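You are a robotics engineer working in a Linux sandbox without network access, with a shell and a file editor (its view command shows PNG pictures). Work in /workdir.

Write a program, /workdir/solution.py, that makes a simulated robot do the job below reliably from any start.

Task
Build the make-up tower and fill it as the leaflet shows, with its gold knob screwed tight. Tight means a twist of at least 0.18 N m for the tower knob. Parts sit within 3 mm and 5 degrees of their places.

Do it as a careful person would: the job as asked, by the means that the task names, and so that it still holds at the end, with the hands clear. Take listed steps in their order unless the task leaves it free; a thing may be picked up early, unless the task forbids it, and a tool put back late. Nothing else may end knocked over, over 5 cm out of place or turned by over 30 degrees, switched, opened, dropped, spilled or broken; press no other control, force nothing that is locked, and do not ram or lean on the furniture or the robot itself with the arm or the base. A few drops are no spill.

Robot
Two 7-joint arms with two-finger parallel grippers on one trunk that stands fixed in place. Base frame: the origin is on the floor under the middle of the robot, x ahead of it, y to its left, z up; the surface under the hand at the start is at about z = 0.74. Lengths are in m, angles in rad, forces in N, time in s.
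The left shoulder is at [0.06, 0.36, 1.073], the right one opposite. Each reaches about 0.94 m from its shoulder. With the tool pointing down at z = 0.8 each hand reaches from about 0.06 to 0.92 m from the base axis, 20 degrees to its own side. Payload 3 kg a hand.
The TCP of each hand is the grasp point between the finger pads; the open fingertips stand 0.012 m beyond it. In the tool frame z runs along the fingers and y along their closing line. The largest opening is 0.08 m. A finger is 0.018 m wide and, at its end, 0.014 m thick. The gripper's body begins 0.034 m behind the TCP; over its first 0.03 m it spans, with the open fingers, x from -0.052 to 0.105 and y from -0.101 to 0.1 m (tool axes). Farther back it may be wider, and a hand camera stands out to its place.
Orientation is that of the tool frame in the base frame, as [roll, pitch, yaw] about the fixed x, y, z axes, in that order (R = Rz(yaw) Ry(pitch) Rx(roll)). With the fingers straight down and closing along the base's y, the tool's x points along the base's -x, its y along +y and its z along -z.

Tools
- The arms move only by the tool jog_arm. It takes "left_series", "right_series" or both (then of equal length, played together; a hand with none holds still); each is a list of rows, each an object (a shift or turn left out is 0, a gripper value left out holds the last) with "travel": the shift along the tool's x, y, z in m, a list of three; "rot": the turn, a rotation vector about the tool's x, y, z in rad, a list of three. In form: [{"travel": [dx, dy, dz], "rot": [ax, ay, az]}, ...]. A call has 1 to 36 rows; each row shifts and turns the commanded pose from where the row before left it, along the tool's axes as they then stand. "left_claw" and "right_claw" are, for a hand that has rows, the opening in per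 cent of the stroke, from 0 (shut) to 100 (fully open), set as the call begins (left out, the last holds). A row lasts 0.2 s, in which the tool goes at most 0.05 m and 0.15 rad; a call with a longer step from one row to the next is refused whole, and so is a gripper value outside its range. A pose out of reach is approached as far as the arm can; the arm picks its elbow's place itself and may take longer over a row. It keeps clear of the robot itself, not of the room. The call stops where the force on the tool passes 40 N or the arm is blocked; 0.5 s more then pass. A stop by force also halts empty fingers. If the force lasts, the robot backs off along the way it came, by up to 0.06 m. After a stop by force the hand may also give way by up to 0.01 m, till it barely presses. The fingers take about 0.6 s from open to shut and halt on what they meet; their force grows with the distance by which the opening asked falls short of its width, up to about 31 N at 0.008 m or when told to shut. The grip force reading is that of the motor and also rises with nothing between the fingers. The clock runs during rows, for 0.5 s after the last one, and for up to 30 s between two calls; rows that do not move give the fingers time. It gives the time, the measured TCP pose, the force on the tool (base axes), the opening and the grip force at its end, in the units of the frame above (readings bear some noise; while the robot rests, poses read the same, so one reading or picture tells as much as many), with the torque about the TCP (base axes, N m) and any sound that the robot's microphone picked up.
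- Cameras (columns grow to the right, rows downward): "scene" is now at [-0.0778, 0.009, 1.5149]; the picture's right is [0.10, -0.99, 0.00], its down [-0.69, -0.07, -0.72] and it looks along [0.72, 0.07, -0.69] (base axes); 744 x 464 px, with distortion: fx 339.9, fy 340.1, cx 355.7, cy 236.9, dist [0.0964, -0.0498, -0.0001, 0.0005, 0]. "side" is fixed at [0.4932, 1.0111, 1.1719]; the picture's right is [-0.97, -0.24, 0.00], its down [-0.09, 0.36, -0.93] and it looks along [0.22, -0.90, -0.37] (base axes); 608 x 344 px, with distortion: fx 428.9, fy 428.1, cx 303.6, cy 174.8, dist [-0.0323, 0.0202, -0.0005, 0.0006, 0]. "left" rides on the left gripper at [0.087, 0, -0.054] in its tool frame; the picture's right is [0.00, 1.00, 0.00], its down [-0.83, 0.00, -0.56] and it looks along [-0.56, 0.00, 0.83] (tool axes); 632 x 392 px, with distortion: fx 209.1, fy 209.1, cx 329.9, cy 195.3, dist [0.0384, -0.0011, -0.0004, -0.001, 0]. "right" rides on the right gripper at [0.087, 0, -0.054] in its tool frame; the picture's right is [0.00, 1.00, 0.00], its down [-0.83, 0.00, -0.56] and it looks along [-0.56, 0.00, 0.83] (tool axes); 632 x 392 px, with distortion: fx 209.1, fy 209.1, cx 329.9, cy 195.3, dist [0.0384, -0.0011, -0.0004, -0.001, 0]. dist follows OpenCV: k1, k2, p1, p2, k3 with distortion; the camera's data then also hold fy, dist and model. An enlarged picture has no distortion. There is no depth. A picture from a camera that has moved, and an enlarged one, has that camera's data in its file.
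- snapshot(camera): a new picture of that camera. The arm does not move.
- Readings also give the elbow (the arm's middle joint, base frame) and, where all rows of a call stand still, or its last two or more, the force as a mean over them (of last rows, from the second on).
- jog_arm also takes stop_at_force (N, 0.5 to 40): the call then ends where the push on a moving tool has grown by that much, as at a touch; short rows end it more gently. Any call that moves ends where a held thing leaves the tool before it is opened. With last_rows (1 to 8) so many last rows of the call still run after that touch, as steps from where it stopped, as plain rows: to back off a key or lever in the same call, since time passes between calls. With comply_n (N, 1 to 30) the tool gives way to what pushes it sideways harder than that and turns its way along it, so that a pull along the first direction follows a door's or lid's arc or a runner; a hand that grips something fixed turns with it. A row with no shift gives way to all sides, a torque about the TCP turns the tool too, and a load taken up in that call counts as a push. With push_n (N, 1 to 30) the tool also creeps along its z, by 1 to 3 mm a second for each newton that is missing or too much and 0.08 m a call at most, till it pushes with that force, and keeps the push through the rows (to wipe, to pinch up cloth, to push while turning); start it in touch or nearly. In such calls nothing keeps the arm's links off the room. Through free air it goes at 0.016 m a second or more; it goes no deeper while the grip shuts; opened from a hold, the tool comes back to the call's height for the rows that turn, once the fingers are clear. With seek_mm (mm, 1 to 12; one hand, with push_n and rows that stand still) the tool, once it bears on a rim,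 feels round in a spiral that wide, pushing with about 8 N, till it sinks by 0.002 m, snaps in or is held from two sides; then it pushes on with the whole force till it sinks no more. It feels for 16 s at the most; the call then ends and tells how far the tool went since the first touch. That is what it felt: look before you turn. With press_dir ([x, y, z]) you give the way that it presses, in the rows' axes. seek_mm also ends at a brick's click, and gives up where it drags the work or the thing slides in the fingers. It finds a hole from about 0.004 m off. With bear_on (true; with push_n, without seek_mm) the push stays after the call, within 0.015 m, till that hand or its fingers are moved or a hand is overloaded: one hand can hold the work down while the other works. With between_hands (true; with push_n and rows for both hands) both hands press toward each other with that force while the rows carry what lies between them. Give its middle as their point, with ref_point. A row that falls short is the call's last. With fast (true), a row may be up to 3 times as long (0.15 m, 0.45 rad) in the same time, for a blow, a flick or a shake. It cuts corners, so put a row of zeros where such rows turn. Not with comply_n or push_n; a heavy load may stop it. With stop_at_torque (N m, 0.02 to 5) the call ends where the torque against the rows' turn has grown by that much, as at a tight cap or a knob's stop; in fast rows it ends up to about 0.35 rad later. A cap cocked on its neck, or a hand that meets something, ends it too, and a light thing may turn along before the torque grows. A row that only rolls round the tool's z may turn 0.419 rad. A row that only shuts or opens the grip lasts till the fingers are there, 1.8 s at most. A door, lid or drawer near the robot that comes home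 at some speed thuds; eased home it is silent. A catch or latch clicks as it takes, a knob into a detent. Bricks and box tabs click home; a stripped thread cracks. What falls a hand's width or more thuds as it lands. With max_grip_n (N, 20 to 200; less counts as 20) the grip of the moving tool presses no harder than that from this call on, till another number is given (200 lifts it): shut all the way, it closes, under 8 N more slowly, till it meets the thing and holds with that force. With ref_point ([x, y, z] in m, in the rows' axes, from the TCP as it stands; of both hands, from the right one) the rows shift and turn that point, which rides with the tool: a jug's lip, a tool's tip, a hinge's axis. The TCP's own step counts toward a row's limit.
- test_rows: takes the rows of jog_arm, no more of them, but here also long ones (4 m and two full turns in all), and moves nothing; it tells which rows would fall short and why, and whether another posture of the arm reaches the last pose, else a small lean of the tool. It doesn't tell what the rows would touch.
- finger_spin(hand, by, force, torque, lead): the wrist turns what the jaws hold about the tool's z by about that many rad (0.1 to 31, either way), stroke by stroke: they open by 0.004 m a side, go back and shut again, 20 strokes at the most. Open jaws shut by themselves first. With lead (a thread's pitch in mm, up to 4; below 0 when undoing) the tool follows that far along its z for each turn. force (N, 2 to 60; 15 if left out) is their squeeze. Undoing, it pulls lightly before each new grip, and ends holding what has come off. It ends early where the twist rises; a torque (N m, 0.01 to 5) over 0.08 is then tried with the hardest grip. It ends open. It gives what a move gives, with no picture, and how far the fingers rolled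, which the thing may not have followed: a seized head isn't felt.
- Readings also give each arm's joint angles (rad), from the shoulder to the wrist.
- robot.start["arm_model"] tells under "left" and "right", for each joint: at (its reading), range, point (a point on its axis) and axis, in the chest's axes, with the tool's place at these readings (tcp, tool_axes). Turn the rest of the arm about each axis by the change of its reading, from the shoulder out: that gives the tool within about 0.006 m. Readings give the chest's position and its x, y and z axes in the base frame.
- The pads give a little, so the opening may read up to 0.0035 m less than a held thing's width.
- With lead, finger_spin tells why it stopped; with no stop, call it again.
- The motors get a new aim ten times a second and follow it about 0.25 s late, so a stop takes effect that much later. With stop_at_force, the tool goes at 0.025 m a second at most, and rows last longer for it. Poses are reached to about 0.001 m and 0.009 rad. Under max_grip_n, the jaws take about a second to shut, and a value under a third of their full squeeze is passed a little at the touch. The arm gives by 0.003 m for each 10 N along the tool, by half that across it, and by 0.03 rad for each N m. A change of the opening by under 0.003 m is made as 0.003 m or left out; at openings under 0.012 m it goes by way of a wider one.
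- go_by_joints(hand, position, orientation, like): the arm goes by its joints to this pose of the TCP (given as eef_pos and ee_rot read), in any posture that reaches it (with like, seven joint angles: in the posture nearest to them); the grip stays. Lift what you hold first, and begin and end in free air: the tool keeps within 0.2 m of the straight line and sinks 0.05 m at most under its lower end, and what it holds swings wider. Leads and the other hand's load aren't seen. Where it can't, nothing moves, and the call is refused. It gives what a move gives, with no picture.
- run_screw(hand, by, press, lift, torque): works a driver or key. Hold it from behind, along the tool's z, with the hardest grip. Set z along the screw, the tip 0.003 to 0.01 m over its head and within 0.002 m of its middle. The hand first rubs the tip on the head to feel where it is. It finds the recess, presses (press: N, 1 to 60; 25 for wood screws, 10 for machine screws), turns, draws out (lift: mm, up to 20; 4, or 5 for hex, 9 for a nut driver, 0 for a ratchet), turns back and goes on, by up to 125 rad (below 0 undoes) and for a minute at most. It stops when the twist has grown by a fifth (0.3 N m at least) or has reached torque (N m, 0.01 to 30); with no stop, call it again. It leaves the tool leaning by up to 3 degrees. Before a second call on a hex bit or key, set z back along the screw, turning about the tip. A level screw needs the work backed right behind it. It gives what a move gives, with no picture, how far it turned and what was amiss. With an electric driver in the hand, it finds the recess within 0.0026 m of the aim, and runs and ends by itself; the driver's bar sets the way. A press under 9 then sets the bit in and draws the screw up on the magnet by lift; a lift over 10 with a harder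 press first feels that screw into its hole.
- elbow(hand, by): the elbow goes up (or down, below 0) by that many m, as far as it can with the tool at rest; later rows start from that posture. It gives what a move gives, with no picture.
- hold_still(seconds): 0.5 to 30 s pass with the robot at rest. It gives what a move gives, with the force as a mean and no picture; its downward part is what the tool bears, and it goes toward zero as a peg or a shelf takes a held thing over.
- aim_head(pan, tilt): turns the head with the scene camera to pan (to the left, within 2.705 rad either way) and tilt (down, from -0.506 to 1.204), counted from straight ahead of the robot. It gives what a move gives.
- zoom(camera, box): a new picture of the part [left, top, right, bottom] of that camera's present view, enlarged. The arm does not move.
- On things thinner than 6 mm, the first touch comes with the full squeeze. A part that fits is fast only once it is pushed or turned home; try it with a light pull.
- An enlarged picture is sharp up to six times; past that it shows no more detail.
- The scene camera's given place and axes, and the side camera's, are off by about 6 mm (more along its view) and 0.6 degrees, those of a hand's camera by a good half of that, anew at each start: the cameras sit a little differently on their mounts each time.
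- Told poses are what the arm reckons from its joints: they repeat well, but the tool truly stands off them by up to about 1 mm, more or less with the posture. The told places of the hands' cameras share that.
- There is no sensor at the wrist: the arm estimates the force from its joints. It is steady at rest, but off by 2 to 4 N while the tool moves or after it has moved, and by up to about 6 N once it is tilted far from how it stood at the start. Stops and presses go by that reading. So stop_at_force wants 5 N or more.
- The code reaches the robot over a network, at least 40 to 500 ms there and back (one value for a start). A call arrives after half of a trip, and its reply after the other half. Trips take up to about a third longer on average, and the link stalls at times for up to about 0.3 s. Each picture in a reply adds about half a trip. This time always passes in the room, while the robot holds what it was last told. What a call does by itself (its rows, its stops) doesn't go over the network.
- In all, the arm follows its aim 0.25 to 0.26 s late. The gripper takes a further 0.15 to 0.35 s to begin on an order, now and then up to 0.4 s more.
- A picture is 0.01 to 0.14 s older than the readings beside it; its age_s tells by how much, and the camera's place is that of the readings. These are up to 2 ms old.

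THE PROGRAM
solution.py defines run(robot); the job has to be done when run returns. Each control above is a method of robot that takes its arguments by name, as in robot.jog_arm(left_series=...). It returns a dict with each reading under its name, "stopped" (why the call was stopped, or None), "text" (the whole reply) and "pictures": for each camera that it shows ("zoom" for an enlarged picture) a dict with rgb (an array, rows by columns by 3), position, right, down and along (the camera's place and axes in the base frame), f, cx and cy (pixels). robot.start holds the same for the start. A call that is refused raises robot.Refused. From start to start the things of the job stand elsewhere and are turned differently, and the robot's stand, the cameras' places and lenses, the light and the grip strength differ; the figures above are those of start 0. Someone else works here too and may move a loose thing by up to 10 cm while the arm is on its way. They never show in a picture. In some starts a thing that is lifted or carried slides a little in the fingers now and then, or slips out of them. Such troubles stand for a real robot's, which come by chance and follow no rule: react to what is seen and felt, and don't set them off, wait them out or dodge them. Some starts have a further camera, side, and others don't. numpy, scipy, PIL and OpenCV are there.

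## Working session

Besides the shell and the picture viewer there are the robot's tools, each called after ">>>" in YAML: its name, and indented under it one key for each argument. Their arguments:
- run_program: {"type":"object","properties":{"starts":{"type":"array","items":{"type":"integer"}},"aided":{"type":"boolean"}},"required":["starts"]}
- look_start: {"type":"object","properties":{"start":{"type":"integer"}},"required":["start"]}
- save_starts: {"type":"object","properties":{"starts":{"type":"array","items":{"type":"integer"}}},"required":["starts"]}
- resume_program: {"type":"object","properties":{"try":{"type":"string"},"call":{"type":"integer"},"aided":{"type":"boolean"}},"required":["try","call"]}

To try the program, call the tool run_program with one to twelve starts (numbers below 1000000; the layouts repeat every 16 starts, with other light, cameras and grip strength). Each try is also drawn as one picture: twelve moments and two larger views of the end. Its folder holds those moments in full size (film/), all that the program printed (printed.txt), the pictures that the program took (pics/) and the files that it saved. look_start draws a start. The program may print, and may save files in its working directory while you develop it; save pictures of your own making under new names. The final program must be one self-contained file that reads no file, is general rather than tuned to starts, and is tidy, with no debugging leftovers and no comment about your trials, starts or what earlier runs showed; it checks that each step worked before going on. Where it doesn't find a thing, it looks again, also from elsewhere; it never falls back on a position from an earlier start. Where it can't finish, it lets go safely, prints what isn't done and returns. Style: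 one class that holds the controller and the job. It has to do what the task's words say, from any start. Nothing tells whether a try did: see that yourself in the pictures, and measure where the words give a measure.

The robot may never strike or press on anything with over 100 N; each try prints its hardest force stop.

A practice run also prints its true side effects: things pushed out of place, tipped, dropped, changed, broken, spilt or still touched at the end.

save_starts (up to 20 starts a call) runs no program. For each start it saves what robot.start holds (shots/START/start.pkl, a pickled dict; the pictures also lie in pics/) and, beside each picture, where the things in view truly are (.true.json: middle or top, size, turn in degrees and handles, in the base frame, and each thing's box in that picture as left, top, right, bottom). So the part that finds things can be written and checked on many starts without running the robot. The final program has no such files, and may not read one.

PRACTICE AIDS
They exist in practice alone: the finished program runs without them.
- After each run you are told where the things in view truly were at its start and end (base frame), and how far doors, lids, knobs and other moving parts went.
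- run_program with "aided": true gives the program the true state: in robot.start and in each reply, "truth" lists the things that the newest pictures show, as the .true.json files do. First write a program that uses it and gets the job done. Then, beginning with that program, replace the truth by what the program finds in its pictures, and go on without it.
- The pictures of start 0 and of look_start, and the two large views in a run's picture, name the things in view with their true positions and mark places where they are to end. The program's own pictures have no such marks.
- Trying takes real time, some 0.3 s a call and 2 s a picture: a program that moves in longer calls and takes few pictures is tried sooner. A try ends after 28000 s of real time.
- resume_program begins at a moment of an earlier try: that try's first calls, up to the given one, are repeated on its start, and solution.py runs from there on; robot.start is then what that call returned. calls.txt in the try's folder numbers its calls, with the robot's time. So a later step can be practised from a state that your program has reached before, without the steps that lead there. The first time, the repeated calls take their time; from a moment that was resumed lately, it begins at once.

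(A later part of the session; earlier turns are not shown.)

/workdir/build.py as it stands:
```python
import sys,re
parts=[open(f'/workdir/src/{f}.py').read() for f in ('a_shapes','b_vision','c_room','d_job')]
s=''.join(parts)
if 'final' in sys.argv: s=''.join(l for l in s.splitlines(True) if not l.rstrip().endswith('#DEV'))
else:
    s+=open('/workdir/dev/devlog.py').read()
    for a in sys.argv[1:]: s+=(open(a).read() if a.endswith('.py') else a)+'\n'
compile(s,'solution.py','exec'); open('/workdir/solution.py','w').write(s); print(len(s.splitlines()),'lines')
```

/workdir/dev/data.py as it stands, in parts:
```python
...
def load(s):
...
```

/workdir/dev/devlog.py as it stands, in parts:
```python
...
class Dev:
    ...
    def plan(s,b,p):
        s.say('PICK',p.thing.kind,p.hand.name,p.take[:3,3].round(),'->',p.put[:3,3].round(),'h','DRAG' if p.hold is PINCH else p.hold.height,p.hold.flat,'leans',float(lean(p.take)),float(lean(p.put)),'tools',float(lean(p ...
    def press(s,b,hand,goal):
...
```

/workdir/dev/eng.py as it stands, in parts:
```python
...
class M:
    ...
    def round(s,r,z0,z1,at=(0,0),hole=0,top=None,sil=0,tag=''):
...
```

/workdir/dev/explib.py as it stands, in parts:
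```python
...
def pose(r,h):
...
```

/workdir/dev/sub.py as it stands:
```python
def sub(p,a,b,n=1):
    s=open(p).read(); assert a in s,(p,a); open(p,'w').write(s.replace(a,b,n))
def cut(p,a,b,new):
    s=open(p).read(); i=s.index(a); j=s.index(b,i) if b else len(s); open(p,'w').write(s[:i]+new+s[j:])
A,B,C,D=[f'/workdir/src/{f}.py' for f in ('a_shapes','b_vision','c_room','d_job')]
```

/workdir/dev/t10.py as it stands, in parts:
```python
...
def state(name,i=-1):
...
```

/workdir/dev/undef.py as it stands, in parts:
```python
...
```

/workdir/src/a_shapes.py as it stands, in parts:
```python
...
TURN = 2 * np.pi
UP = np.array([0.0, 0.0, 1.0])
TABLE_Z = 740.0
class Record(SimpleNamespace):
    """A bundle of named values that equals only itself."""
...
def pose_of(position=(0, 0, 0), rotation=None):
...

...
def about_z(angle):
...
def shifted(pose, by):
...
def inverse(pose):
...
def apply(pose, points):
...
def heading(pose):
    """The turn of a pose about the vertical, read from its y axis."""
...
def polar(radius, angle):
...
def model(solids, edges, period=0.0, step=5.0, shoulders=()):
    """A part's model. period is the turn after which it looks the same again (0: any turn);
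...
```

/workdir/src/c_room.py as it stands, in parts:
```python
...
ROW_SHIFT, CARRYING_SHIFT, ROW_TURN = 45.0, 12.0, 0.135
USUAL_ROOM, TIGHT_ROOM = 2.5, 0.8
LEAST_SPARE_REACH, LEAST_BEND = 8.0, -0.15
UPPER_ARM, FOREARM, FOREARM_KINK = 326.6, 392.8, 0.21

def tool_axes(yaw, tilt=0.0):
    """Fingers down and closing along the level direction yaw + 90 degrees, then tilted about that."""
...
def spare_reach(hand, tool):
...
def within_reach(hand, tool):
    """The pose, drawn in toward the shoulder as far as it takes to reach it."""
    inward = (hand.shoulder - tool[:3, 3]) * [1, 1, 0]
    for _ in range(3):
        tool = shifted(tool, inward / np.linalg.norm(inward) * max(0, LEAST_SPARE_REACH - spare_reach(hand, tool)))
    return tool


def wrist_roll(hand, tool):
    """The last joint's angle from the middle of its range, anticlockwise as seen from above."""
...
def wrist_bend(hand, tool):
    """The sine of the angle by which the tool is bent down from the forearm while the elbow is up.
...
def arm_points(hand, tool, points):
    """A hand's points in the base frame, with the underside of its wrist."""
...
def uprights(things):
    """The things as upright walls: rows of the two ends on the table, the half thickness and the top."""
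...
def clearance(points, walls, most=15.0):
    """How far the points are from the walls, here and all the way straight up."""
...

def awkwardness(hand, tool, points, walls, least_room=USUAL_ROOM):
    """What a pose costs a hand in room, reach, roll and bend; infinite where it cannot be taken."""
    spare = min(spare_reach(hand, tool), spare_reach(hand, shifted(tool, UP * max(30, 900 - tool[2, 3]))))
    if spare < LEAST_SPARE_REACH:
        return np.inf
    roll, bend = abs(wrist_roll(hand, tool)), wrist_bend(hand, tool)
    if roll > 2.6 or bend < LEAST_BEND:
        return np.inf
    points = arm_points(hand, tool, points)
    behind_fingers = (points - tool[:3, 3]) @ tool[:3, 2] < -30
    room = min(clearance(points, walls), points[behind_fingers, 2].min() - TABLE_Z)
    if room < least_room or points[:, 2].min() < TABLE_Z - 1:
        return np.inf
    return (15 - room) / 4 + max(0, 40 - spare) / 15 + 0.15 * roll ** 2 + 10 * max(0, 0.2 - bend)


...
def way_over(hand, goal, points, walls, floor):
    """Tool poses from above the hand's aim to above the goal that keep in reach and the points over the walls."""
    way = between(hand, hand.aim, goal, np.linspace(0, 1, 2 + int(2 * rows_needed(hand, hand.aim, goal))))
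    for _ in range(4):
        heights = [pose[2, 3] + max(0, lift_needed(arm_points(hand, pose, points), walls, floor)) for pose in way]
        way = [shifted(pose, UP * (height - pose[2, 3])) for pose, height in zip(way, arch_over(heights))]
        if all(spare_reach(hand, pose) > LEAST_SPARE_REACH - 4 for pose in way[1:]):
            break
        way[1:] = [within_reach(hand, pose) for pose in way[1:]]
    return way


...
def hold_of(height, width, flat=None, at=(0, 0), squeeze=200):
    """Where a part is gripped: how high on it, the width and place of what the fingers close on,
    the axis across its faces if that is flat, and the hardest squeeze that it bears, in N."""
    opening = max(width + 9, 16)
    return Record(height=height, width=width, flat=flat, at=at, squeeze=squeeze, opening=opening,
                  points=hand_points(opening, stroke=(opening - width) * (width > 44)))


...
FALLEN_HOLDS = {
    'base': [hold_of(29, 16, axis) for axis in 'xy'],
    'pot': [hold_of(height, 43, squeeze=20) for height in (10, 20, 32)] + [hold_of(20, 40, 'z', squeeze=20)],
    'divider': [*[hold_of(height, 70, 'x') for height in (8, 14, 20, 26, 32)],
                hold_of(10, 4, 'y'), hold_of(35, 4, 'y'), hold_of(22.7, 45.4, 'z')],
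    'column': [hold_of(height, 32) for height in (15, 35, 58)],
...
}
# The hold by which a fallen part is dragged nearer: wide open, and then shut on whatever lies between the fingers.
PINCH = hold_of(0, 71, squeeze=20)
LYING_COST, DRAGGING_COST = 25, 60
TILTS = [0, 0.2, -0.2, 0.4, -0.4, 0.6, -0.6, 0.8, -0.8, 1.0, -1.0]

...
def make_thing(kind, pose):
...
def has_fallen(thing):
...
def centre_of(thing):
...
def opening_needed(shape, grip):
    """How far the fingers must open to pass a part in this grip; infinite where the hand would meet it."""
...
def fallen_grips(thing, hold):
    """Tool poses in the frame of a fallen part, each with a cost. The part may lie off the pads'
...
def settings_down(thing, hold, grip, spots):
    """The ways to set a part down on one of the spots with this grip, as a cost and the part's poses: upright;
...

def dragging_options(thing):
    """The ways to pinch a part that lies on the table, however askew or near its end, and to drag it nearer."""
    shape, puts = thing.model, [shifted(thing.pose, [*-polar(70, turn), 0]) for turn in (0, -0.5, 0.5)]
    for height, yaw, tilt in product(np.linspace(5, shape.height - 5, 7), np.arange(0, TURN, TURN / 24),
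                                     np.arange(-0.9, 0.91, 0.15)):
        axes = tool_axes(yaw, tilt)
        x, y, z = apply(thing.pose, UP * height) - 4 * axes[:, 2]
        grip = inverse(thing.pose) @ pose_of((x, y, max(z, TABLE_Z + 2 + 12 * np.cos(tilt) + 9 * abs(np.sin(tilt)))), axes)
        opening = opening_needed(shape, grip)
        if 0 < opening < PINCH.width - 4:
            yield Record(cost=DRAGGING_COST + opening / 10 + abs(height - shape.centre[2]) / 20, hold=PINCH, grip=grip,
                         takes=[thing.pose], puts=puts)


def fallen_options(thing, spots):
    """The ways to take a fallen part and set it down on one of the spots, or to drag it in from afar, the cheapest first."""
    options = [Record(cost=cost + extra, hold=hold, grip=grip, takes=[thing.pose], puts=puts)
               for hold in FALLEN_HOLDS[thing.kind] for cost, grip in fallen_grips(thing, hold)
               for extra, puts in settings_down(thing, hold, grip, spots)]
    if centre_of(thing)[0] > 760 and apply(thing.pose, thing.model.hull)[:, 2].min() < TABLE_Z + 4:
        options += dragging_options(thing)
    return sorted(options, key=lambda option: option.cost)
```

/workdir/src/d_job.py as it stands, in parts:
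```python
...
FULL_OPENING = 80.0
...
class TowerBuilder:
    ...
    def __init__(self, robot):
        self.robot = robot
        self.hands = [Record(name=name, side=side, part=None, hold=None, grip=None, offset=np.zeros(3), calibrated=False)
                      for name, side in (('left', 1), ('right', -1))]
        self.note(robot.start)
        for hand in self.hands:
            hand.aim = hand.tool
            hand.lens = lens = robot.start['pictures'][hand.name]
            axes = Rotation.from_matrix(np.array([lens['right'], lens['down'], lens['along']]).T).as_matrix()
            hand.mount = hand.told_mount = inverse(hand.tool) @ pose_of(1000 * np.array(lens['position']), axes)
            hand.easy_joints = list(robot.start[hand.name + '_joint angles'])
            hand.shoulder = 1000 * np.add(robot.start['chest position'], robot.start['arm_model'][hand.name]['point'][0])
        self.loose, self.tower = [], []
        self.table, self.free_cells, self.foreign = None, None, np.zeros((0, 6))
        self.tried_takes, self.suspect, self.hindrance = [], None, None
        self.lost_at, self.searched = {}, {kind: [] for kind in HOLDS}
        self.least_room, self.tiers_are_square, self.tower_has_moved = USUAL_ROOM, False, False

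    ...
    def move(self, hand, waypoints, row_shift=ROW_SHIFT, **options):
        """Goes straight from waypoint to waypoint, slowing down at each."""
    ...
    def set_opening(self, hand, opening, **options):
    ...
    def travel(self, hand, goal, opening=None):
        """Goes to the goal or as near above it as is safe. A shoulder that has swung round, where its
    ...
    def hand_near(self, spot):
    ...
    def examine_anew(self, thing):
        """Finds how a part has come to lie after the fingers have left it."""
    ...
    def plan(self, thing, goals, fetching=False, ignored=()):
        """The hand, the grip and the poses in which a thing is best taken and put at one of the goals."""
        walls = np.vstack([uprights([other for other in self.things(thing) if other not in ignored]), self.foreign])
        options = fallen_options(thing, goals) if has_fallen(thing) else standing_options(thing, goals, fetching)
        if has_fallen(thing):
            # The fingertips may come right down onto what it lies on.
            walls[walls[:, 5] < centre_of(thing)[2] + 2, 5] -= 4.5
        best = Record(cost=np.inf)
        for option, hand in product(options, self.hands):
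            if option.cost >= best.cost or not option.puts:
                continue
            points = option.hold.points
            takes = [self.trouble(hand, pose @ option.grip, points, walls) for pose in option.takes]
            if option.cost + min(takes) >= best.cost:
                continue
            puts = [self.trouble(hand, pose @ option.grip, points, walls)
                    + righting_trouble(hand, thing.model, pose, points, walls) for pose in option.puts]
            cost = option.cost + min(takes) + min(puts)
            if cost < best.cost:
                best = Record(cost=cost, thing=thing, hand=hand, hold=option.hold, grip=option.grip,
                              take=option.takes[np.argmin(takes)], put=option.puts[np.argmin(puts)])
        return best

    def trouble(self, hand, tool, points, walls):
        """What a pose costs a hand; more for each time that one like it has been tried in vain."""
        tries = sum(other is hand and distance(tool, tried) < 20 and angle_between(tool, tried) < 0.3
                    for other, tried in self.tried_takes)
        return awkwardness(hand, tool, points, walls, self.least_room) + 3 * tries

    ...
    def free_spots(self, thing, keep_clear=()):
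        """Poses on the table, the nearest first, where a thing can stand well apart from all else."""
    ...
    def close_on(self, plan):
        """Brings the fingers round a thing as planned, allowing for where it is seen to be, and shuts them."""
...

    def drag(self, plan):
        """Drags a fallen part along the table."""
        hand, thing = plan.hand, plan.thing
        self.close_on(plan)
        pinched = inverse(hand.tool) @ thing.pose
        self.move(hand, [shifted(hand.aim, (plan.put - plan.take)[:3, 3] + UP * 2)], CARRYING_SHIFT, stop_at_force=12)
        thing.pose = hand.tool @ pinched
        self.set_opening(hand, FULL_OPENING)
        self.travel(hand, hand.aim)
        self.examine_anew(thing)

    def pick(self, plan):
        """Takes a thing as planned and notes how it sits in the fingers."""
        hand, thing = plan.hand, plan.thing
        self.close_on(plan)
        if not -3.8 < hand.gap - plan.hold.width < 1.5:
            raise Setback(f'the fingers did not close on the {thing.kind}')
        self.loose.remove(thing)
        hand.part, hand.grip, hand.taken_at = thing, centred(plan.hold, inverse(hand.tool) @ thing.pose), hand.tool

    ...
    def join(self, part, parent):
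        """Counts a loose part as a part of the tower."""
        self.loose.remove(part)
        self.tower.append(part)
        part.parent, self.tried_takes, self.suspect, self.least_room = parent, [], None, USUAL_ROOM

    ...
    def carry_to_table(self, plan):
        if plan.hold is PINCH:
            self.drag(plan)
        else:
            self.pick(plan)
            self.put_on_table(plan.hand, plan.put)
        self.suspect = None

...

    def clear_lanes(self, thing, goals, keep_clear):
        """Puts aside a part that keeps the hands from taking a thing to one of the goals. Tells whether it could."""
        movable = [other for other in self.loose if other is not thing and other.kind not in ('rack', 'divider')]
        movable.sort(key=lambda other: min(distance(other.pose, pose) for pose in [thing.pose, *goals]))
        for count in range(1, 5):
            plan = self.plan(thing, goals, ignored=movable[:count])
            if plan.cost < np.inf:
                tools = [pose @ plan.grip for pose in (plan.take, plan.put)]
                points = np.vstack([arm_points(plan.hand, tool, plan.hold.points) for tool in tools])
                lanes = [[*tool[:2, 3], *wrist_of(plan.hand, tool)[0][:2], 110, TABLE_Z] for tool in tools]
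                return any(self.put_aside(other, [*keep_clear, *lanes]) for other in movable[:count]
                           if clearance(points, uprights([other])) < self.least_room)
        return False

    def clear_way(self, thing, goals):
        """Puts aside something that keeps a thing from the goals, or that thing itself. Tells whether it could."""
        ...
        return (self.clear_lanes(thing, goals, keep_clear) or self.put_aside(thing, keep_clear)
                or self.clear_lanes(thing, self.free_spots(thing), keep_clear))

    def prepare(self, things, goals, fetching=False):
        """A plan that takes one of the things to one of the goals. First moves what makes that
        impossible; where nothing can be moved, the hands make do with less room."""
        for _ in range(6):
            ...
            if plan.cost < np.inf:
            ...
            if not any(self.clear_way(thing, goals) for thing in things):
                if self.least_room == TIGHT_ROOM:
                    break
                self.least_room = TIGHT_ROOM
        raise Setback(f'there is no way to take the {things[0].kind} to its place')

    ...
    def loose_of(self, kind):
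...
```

View /workdir/runs/032_start71/film.png

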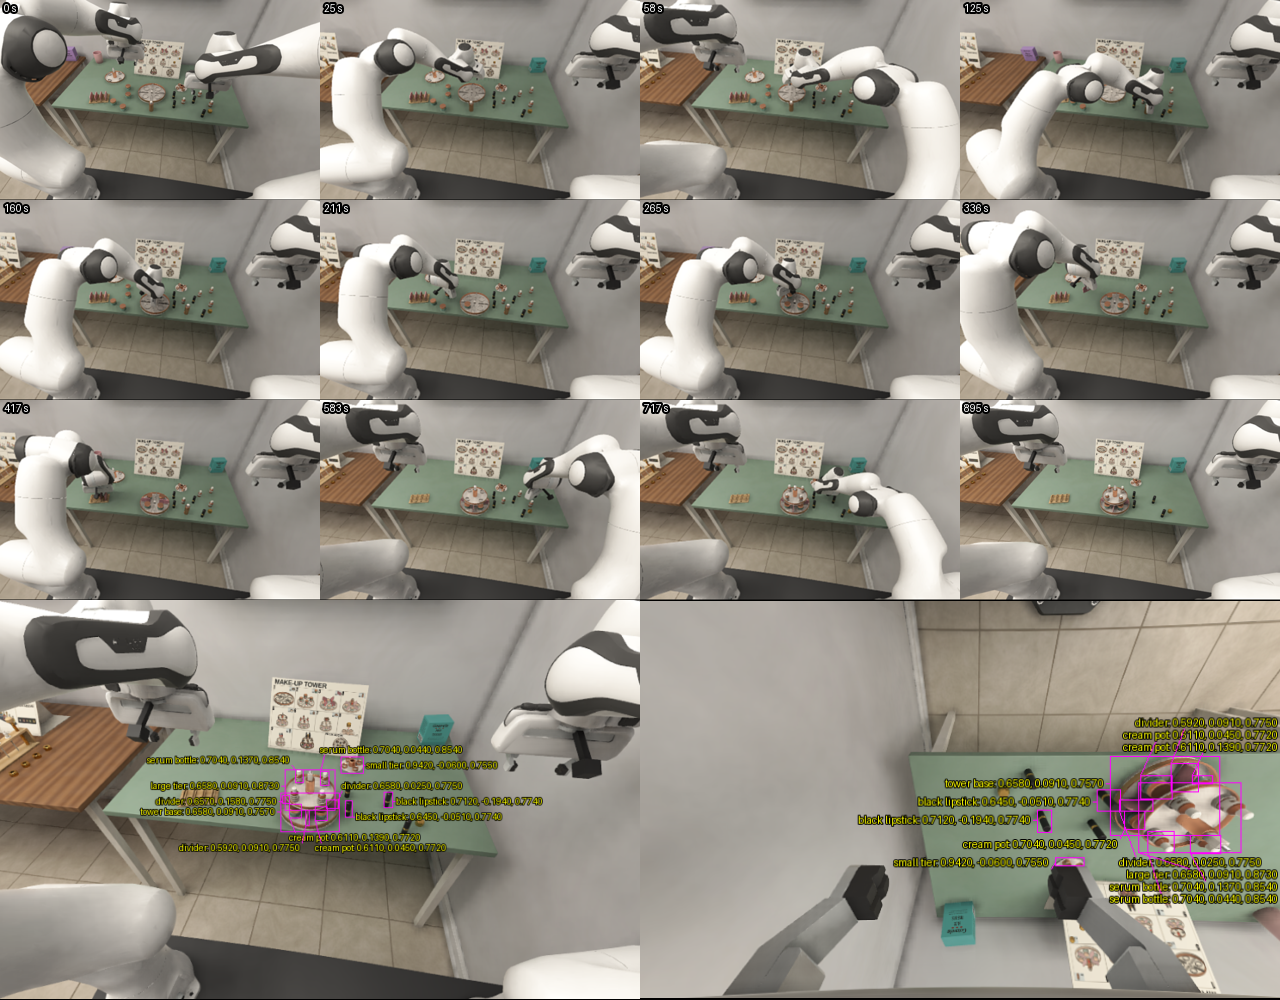

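```bash
cd /workdir && cat dev/t10.py | head -40; grep -h "NOTE fallen" runs/031_start{20,4,6,27}/log.txt runs/030_start59/log.txt | cut -c1-170; python - <<'EOF'
import pickle,glob
s=pickle.load(open(sorted(glob.glob('/workdir/shots/*/start.pkl'))[0],'rb'))
print(s['chest position'], s['arm_model']['right']['point'], s['arm_model']['right']['range'])
EOF
```

```text
exec(open('/workdir/dev/rl.py').read())
def state(name,i=-1):
    r=Run(name); e=[e for e in r.L if e['tag']=='state'][i]; b=fake(r.H)
    b.loose=[make_thing(*t) for t in e['loose']]; b.tower=[make_thing(*t) for t in e['tower']]; b.foreign=e['foreign']; b.free_cells=e['free']
    return r,b
if __name__=='__main__':
  for name,kind,i in (('016_start7','lipstick',-1),('016_start6','pot',-1),('015_start3','divider',0)):
    try: r,b=state(name,i)
    except Exception as ex: print(name,ex); continue
    print(name)
    for t in b.tower: print('  ',t.kind,t.pose[:3,3],round(np.degrees(heading(t.pose)),1),round(lean(t.pose),3))
    step=[s for s in STEPS if s.kind==kind][0]; goals=b.open_places(step); th=b.loose_of(kind)[0]; walls=b.walls(th); hold=HOLDS[kind]; pts=hand_points(hold.opening)
    print('loose',[(t.kind,t.pose[:3,3].round()) for t in b.loose])
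    for g in goals:
        best=[]
        for hand in b.hands:
            for tilt in TILTS[:7]:
                for grip in grips_of(th.model,hold,tilt):
                    for turn in turns_of(th.model):
                        tool=g@turn@grip
                        best.append((round(min(clearance(arm_points(hand,tool,pts),walls),99),1),round(spare_reach(hand,tool)),round(wrist_roll(hand,tool),1),hand.name,tilt,round(heading(tool),2)))
        print(g[:3,3],sorted(best)[::-1][:3])
[149 381] NOTE fallen column [ 901. -188.  763.] -> [ 903.5 -207.8  755.7] axis [0.01 1.   0.  ] col 0.67 sup 0.80 340
[79 185] NOTE fallen base [759.  66. 751.] -> [759.   66.8 739.9] axis [0. 0. 1.] col 0.73 sup 0.92 2538
[166 463] NOTE fallen column [ 923. -247.  757.] -> [ 915.9 -284.3  755.6] axis [0.21 0.98 0.01] col 0.67 sup 0.87 331
[179 494] NOTE fallen column [ 969. -322.  765.] -> [ 962.8 -311.5  756.1] axis [ 0.73 -0.69  0.01] col 0.70 sup 0.92 335
[151 381] NOTE fallen column [ 902. -148.  757.] -> [ 897.1 -175.8  755.9] axis [0.12 0.99 0.  ] col 0.60 sup 0.89 336
[336 697] NOTE fallen column [ 831. -135.  757.] -> [ 834.1 -170.4  755.9] axis [0.51 0.86 0.  ] col 0.62 sup 0.91 365
[369 762] NOTE fallen column [ 767. -203.  753.] -> [ 797.6 -230.9  755.5] axis [-0.7   0.72  0.01] col 0.73 sup 0.87 368
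[405 837] NOTE fallen column [ 778. -177.  782.] -> [ 777.4 -175.5  739.9] axis [-0.  0.  1.] col 0.63 sup 0.89 434
[232 488] NOTE fallen pot [712.  61. 771.] -> [709.7  68.5 752.1] axis [ 0.   -0.01  1.  ] col 0.74 sup 0.82 432
[416 871] NOTE fallen column [ 943. -173.  757.] -> [ 918.4 -193.   755. ] axis [0.83 0.56 0.01] col 0.64 sup 0.86 341
[0.0002, -0.0002, 1.0729] [[0.06, -0.36, 0.0], [0.06, -0.36, 0.0], [0.0231, -0.3648, 0.3138], [0.1029, -0.3463, 0.3235], [0.4669, -0.2642, 0.2011], [0.4669, -0.2642, 0.2011], [0.5529, -0.245, 0.0941]] [[-2.86234, 2.86234], [-1.72788, 1.72788], [-2.86234, 2.86234], [0.10472, 3.03687], [-2.86234, 2.86234], [-0.57596, 3.12414], [-3.64774, 2.07694]]
```

```bash
cd /workdir && cp -r src bak/src_032 && cat > /tmp/e.py <<'EOF'
import sys; sys.path.insert(0,'/workdir/dev')
from sub import *
sub(C,"    opening = max(width + 9, 16)\n","    opening = max(width + 9, 16) if width else 0\n")
cut(C,"# The hold by which a fallen part is dragged nearer","LYING_COST, DRAGGING_COST",
"""# The holds by which a part is dragged in from afar: fingers that shut on whatever lies between them, or shut ones set on it.
PINCH, RAKE = hold_of(0, 71, squeeze=20), hold_of(0, 0, squeeze=20)
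""")
cut(C,"def dragging_options(thing):","def fallen_options(",'''def pinches(thing):
    """The grips, each with a cost, that pinch a lying part, however askew or near its end."""
    shape = thing.model
    heights, yaws, tilts = np.linspace(5, shape.height - 5, 7), np.arange(0, TURN, TURN / 24), np.arange(-0.9, 0.91, 0.15)
    for height, yaw, tilt in product(heights, yaws, tilts):
        axes = tool_axes(yaw, tilt)
        x, y, z = apply(thing.pose, UP * height) - 4 * axes[:, 2]
        grip = inverse(thing.pose) @ pose_of((x, y, max(z, TABLE_Z + 2 + 12 * np.cos(tilt) + 9 * abs(np.sin(tilt)))), axes)
        opening = opening_needed(shape, grip)
        if 0 < opening < PINCH.width - 4:
            yield opening / 10 + abs(height - shape.centre[2]) / 20, grip


def rakes(thing, bearing):
    """The grips, each with a cost, in which the fingertips' edge hovers over a part's plate from an outstretched arm."""
    points, upward = apply(thing.pose, thing.model.skin[:, :3]), thing.model.skin[:, 3:6] @ thing.pose[2, :3]
    axes, walls = tool_axes(bearing + np.pi, -0.85), uprights([thing])
    for point, aside in product(points[(upward > 0.99) & (points[:, 2] < TABLE_Z + 8)], (0, -11, 11)):
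        tool = pose_of(point + RAKE_HOVER * UP - axes @ [-9, aside, 12], axes)
        if clearance(apply(tool, RAKE.points), walls) > 2:
            yield np.linalg.norm(point - centre_of(thing)) / 10 + abs(aside) / 10, inverse(thing.pose) @ tool


def dragging_options(thing, shoulder):
    """The ways to drag a part along the table that is far from the nearer shoulder."""
    x, y, _ = centre_of(thing) - shoulder
    if np.hypot(x, y) < (730 if has_fallen(thing) else 850) or apply(thing.pose, thing.model.hull)[:, 2].min() > TABLE_Z + 4:
        return []
    bearing = np.arctan2(y, x)
    puts = [shifted(thing.pose, [*-polar(70, bearing + turn), 0]) for turn in (0, -0.5, 0.5)]
    return [Record(cost=DRAGGING_COST + cost, hold=hold, grip=grip, takes=[thing.pose], puts=puts)
            for hold, grips in ((PINCH, pinches(thing) if has_fallen(thing) else []), (RAKE, rakes(thing, bearing)))
            for cost, grip in grips]


''')
cut(C,"def fallen_options(",None,'''def fallen_options(thing, spots):
    """The ways to take a fallen part and set it down on one of the spots."""
    return [Record(cost=cost + extra, hold=hold, grip=grip, takes=[thing.pose], puts=puts)
            for hold in FALLEN_HOLDS[thing.kind] for cost, grip in fallen_grips(thing, hold)
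            for extra, puts in settings_down(thing, hold, grip, spots)]
''')
sub(C,"LYING_COST, DRAGGING_COST = 25, 60\n","RAKE_HOVER = 4.0\nLYING_COST, DRAGGING_COST = 25, 60\n")
sub(D,"""        if has_fallen(thing):
            # The fingertips may""","""        if fetching or has_fallen(thing):
            options += dragging_options(thing, self.hand_near(centre_of(thing)).shoulder)
        if has_fallen(thing):
            # The fingertips may""")
sub(D,"for option, hand in product(options, self.hands):","for option, hand in product(sorted(options, key=lambda option: option.cost), self.hands):")
cut(D,"    def drag(self, plan):","    def pick(",'''    def drag(self, plan):
        """Drags a part along the table, pinched between the fingers or pressed down by them."""
        hand, thing = plan.hand, plan.thing
        self.close_on(plan)
        if plan.hold is RAKE:
            self.move(hand, [shifted(hand.aim, -UP * 2 * RAKE_HOVER)], 2, stop_at_force=8)
        self.move(hand, [shifted(hand.aim, UP * (-1.5 if plan.hold is RAKE else 2))])
        dragged = inverse(hand.tool) @ thing.pose
        self.move(hand, [shifted(hand.aim, (plan.put - plan.take)[:3, 3])], CARRYING_SHIFT, stop_at_force=12)
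        thing.pose = hand.tool @ dragged
        self.set_opening(hand, plan.hold.opening)
        self.travel(hand, hand.aim)
        self.set_opening(hand, FULL_OPENING)
        self.examine_anew(thing)

''')
sub(D,"if plan.hold is PINCH:\n            self.drag","if plan.hold in (PINCH, RAKE):\n            self.drag")
sub(D,"def clear_lanes(self, thing, goals, keep_clear):","def clear_lanes(self, thing, goals, keep_clear, fetching=False):")
sub(D,"plan = self.plan(thing, goals, ignored=movable[:count])","plan = self.plan(thing, goals, fetching, movable[:count])")
sub(D,"self.clear_lanes(thing, self.free_spots(thing), keep_clear))","self.clear_lanes(thing, self.free_spots(thing), keep_clear, fetching=True))")
sub('/workdir/dev/devlog.py',"'DRAG' if p.hold is PINCH","'DRAG' if p.hold in (PINCH,RAKE)")
EOF
python /tmp/e.py && python build.py && python dev/undef.py | grep UNDEF; cat > dev/t45.py <<'EOF'
exec(open('/workdir/dev/t10.py').read().split("if __name__")[0])
def desc(p): 
    if p.cost==np.inf: return 'inf'
    T=p.take@p.grip; return '%.1f %s %s tool %s z %s spare %.0f'%(p.cost,p.hand.name,'PINCH' if p.hold is PINCH else 'RAKE' if p.hold is RAKE else p.hold.height,T[:3,3].round(),T[:3,2].round(2),spare_reach(p.hand,T))
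r,b=state('032_start71'); th=b.loose_of('small tier')[0]; print([(t.kind,t.pose[:2,3].round().tolist()) for t in b.loose], np.degrees(heading(th.pose)))
t=time.time(); spots=b.free_spots(th); print(desc(b.plan(th,spots,True)),time.time()-t)
others=[o for o in b.loose if o is not th]
print(desc(b.plan(th,spots,True,others)))
fg=b.foreign; b.foreign=np.zeros((0,6)); print('no foreign',desc(b.plan(th,spots,True,others)))
b.tower=[]
for kind in ('small tier','large tier'):
  for yaw in (0,10,20,30,45):
    row=[]
    for d in range(880,975,5):
        t=make_thing(kind,pose_of(np.r_[[60,-360]+polar(d,0.2),TABLE_Z],about_z(0.2+np.radians(yaw)))); b.loose=[t]
        p=b.plan(t,[pose_of((700,-300,740))],True); row.append('-' if p.cost==np.inf else 'R' if p.hold is RAKE else 'c' if any(p.hold.at) else 'p')
    print(kind,yaw,''.join(row),flush=True)
EOF
python dev/t45.py
```

```text
2318 lines
[('small tier', [942.0, -59.0]), ('rack', [653.0, 518.0]), ('lipstick', [743.0, -45.0]), ('lipstick', [713.0, -192.0]), ('lipstick', [644.0, -49.0]), ('lipstick', [586.0, -244.0]), ('knob', [637.0, -301.0])] 26.930560621097587
inf 0.7872495651245117
inf
no foreign inf
small tier 0 pcccccc------------
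small tier 10 pcccccc------------
small tier 20 pcccccc------------
small tier 30 pcccc--------------
small tier 45 pccc---------------
large tier 0 ppppc--------------
large tier 10 ppppccccc----------
large tier 20 pppccccccccc-------
large tier 30 ppccccccccccc------
large tier 45 cccccccccccccc-----
```

```bash
cd /workdir && cat > dev/t46.py <<'EOF'
exec(open('/workdir/dev/t10.py').read().split("if __name__")[0])
r,b=state('032_start71'); th=b.loose_of('small tier')[0]; h=b.hands[1]; print(h.shoulder)
for d in (900,932):
  t=make_thing('small tier',pose_of(np.r_[[60,-360]+polar(d,0.2),TABLE_Z],about_z(0.2+0.12)))
  o=dragging_options(t,h.shoulder); print(len(o))
  for x in sorted(o,key=lambda x:-spare_reach(h,t.pose@x.grip))[:4]:
    T=t.pose@x.grip; pts=arm_points(h,T,RAKE.points)
    print(T[:3,3].round(1),T[:3,2].round(2),round(spare_reach(h,T),1),round(spare_reach(h,shifted(T,UP*(900-T[2,3]))),1),round(wrist_roll(h,T),2),round(wrist_bend(h,T),2),pts[:,2].min().round(1),[round(awkwardness(h,p@x.grip,RAKE.points,b.foreign[:0]),1) for p in x.takes+x.puts])
EOF
python dev/t46.py
```

```text
[  60. -360. 1073.]
21
[ 893.  -161.3  763.7] [ 0.74  0.15 -0.66] 31.3 66.1 2.27 -0.12 749.0 [np.float64(5.1), inf, inf, inf]
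[ 897.6 -164.4  763.7] [ 0.74  0.15 -0.66] 27.7 62.3 2.28 -0.11 749.0 [np.float64(5.2), inf, inf, inf]
[ 895.5 -153.6  763.7] [ 0.74  0.15 -0.66] 27.4 61.9 2.25 -0.1 749.0 [np.float64(5.2), inf, inf, inf]
[ 911.9 -226.6  763.7] [ 0.74  0.15 -0.66] 25.8 60.2 2.47 -0.1 749.0 [np.float64(5.3), inf, inf, inf]
21
[ 924.4 -154.9  763.7] [ 0.74  0.15 -0.66] 1.2 34.5 2.27 0.08 749.0 [inf, inf, inf, inf]
[ 929.  -158.   763.7] [ 0.74  0.15 -0.66] -2.4 30.7 2.29 0.16 749.0 [inf, inf, inf, inf]
[ 926.8 -147.3  763.7] [ 0.74  0.15 -0.66] -2.7 30.3 2.25 0.17 749.0 [inf, inf, inf, inf]
[ 943.2 -220.2  763.7] [ 0.74  0.15 -0.66] -4.3 28.6 2.46 0.17 749.0 [inf, inf, inf, inf]
```

```bash
cd /workdir && cat > /tmp/e.py <<'EOF'
import sys; sys.path.insert(0,'/workdir/dev')
from sub import *
sub(C,"""USUAL_ROOM, TIGHT_ROOM = 2.5, 0.8
LEAST_SPARE_REACH, LEAST_BEND = 8.0, -0.15
""","""# The least room round a hand and the least reach that its arm has to spare.
USUAL_MARGINS, TIGHT_MARGINS = Record(room=2.5, reach=8.0), Record(room=0.8, reach=0.5)
LEAST_BEND = -0.15
""")
sub(C,"max(0, LEAST_SPARE_REACH - spare_reach(hand, tool))","max(0, USUAL_MARGINS.reach - spare_reach(hand, tool))")
sub(C,"walls, least_room=USUAL_ROOM):","walls, margins=USUAL_MARGINS):")
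sub(C,"if spare < LEAST_SPARE_REACH:","if spare < margins.reach:")
sub(C,"if room < least_room or","if room < margins.room or")
sub(C,"> LEAST_SPARE_REACH - 4 for","> USUAL_MARGINS.reach / 2 for")
sub(C,"polar(70, bearing + turn)","polar(40, bearing + turn)")
sub(C,"""    axes, walls = tool_axes(bearing + np.pi, -0.85), uprights([thing])
    for point, aside in product(points[(upward > 0.99) & (points[:, 2] < TABLE_Z + 8)], (0, -11, 11)):
""","""    plate, walls = points[(upward > 0.99) & (points[:, 2] < TABLE_Z + 8)], uprights([thing])
    for point, aside, tilt in product(plate, (0, -8, 8, -12, 12), (0.7, 0.85)):
        axes = tool_axes(bearing + np.pi, -tilt)
""")
s=open(D).read()
s=s.replace("self.least_room, self.tiers_are_square, self.tower_has_moved = USUAL_ROOM,","self.margins, self.tiers_are_square, self.tower_has_moved = USUAL_MARGINS,")
s=s.replace("walls, self.least_room)","walls, self.margins)").replace("< self.least_room)","< self.margins.room)")
s=s.replace("self.suspect, self.least_room = parent, [], None, USUAL_ROOM","self.suspect, self.margins = parent, [], None, USUAL_MARGINS")
s=s.replace("if self.least_room == TIGHT_ROOM:","if self.margins is TIGHT_MARGINS:").replace("self.least_room = TIGHT_ROOM","self.margins = TIGHT_MARGINS")
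s=s.replace("the hands make do with less room.","the hands make do with tight margins.")
open(D,'w').write(s)
EOF
python /tmp/e.py; grep -n "least_room\|_ROOM\|LEAST_SPARE" src/*.py dev/devlog.py dev/rl.py dev/fardrop.py dev/drops.py; sed -i 's/least_room=USUAL_ROOM/margins=USUAL_MARGINS/; s/b.least_room *= *USUAL_ROOM/b.margins=USUAL_MARGINS/' dev/rl.py; python build.py && python dev/undef.py | grep UNDEF; sed -i 's/^t=time.time(); spots/b.margins=TIGHT_MARGINS; t=time.time(); spots/' dev/t45.py; python dev/t45.py; cat dev/fardrop.py
```

```text
2320 lines
[('small tier', [942.0, -59.0]), ('rack', [653.0, 518.0]), ('lipstick', [743.0, -45.0]), ('lipstick', [713.0, -192.0]), ('lipstick', [644.0, -49.0]), ('lipstick', [586.0, -244.0]), ('knob', [637.0, -301.0])] 26.930560621097587
inf 1.138085126876831
76.1 right RAKE tool [891. -49. 763.] z [ 0.71  0.24 -0.66] spare 1
no foreign 76.1 right RAKE tool [891. -49. 763.] z [ 0.71  0.24 -0.66] spare 1
small tier 0 pppccccccRR--------
small tier 10 pppccccccRR--------
small tier 20 pppccccccRRR-------
small tier 30 pppccccRRRRR-------
small tier 45 pppccRRRRRRR-------
large tier 0 ppppppRRRRRRRRRR---
large tier 10 ppppppccccRRRRRR---
large tier 20 pppppccccccccRRR---
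large tier 30 ppppccccccccccc----
large tier 45 pcccccccccccccc----
# dev only: topples the column where it stands
_bring3=TowerBuilder.bring
def _far(self,hand,goal,hover,guide=None):
    if hand.part.kind=='column' and not hasattr(self,'toppled'):
        self.toppled=True; rng=np.random.default_rng(int(self.robot.start['pictures']['left']['rgb'].sum()))
        self.move(hand,[shifted(hand.aim,UP*60)],12)
        a=rng.choice([-1.5,-1.1,-.7,.7,1.1,1.5])+0.15
        R=rotation_of(0.4*np.array([-np.sin(a),np.cos(a),0]))
        self.move(hand,[within_reach(hand,pose_of(hand.aim[:3,3],R@hand.aim[:3,:3]))],12)
        DEV.say('NOTE DROP','column',(hand.tool@hand.grip)[:3,3].round())
        self.lost_at['column']=hand.tool[:3,3]; hand.part=None
        self.set_opening(hand,80)
        raise Setback('the column has slipped out of the fingers')
    return _bring3(self,hand,goal,hover,guide)
TowerBuilder.bring=_far
STEPS=[s for s in STEPS if s.kind=='column']; TowerBuilder.inspect=lambda s:None; DEV_SETBACKS=4
```

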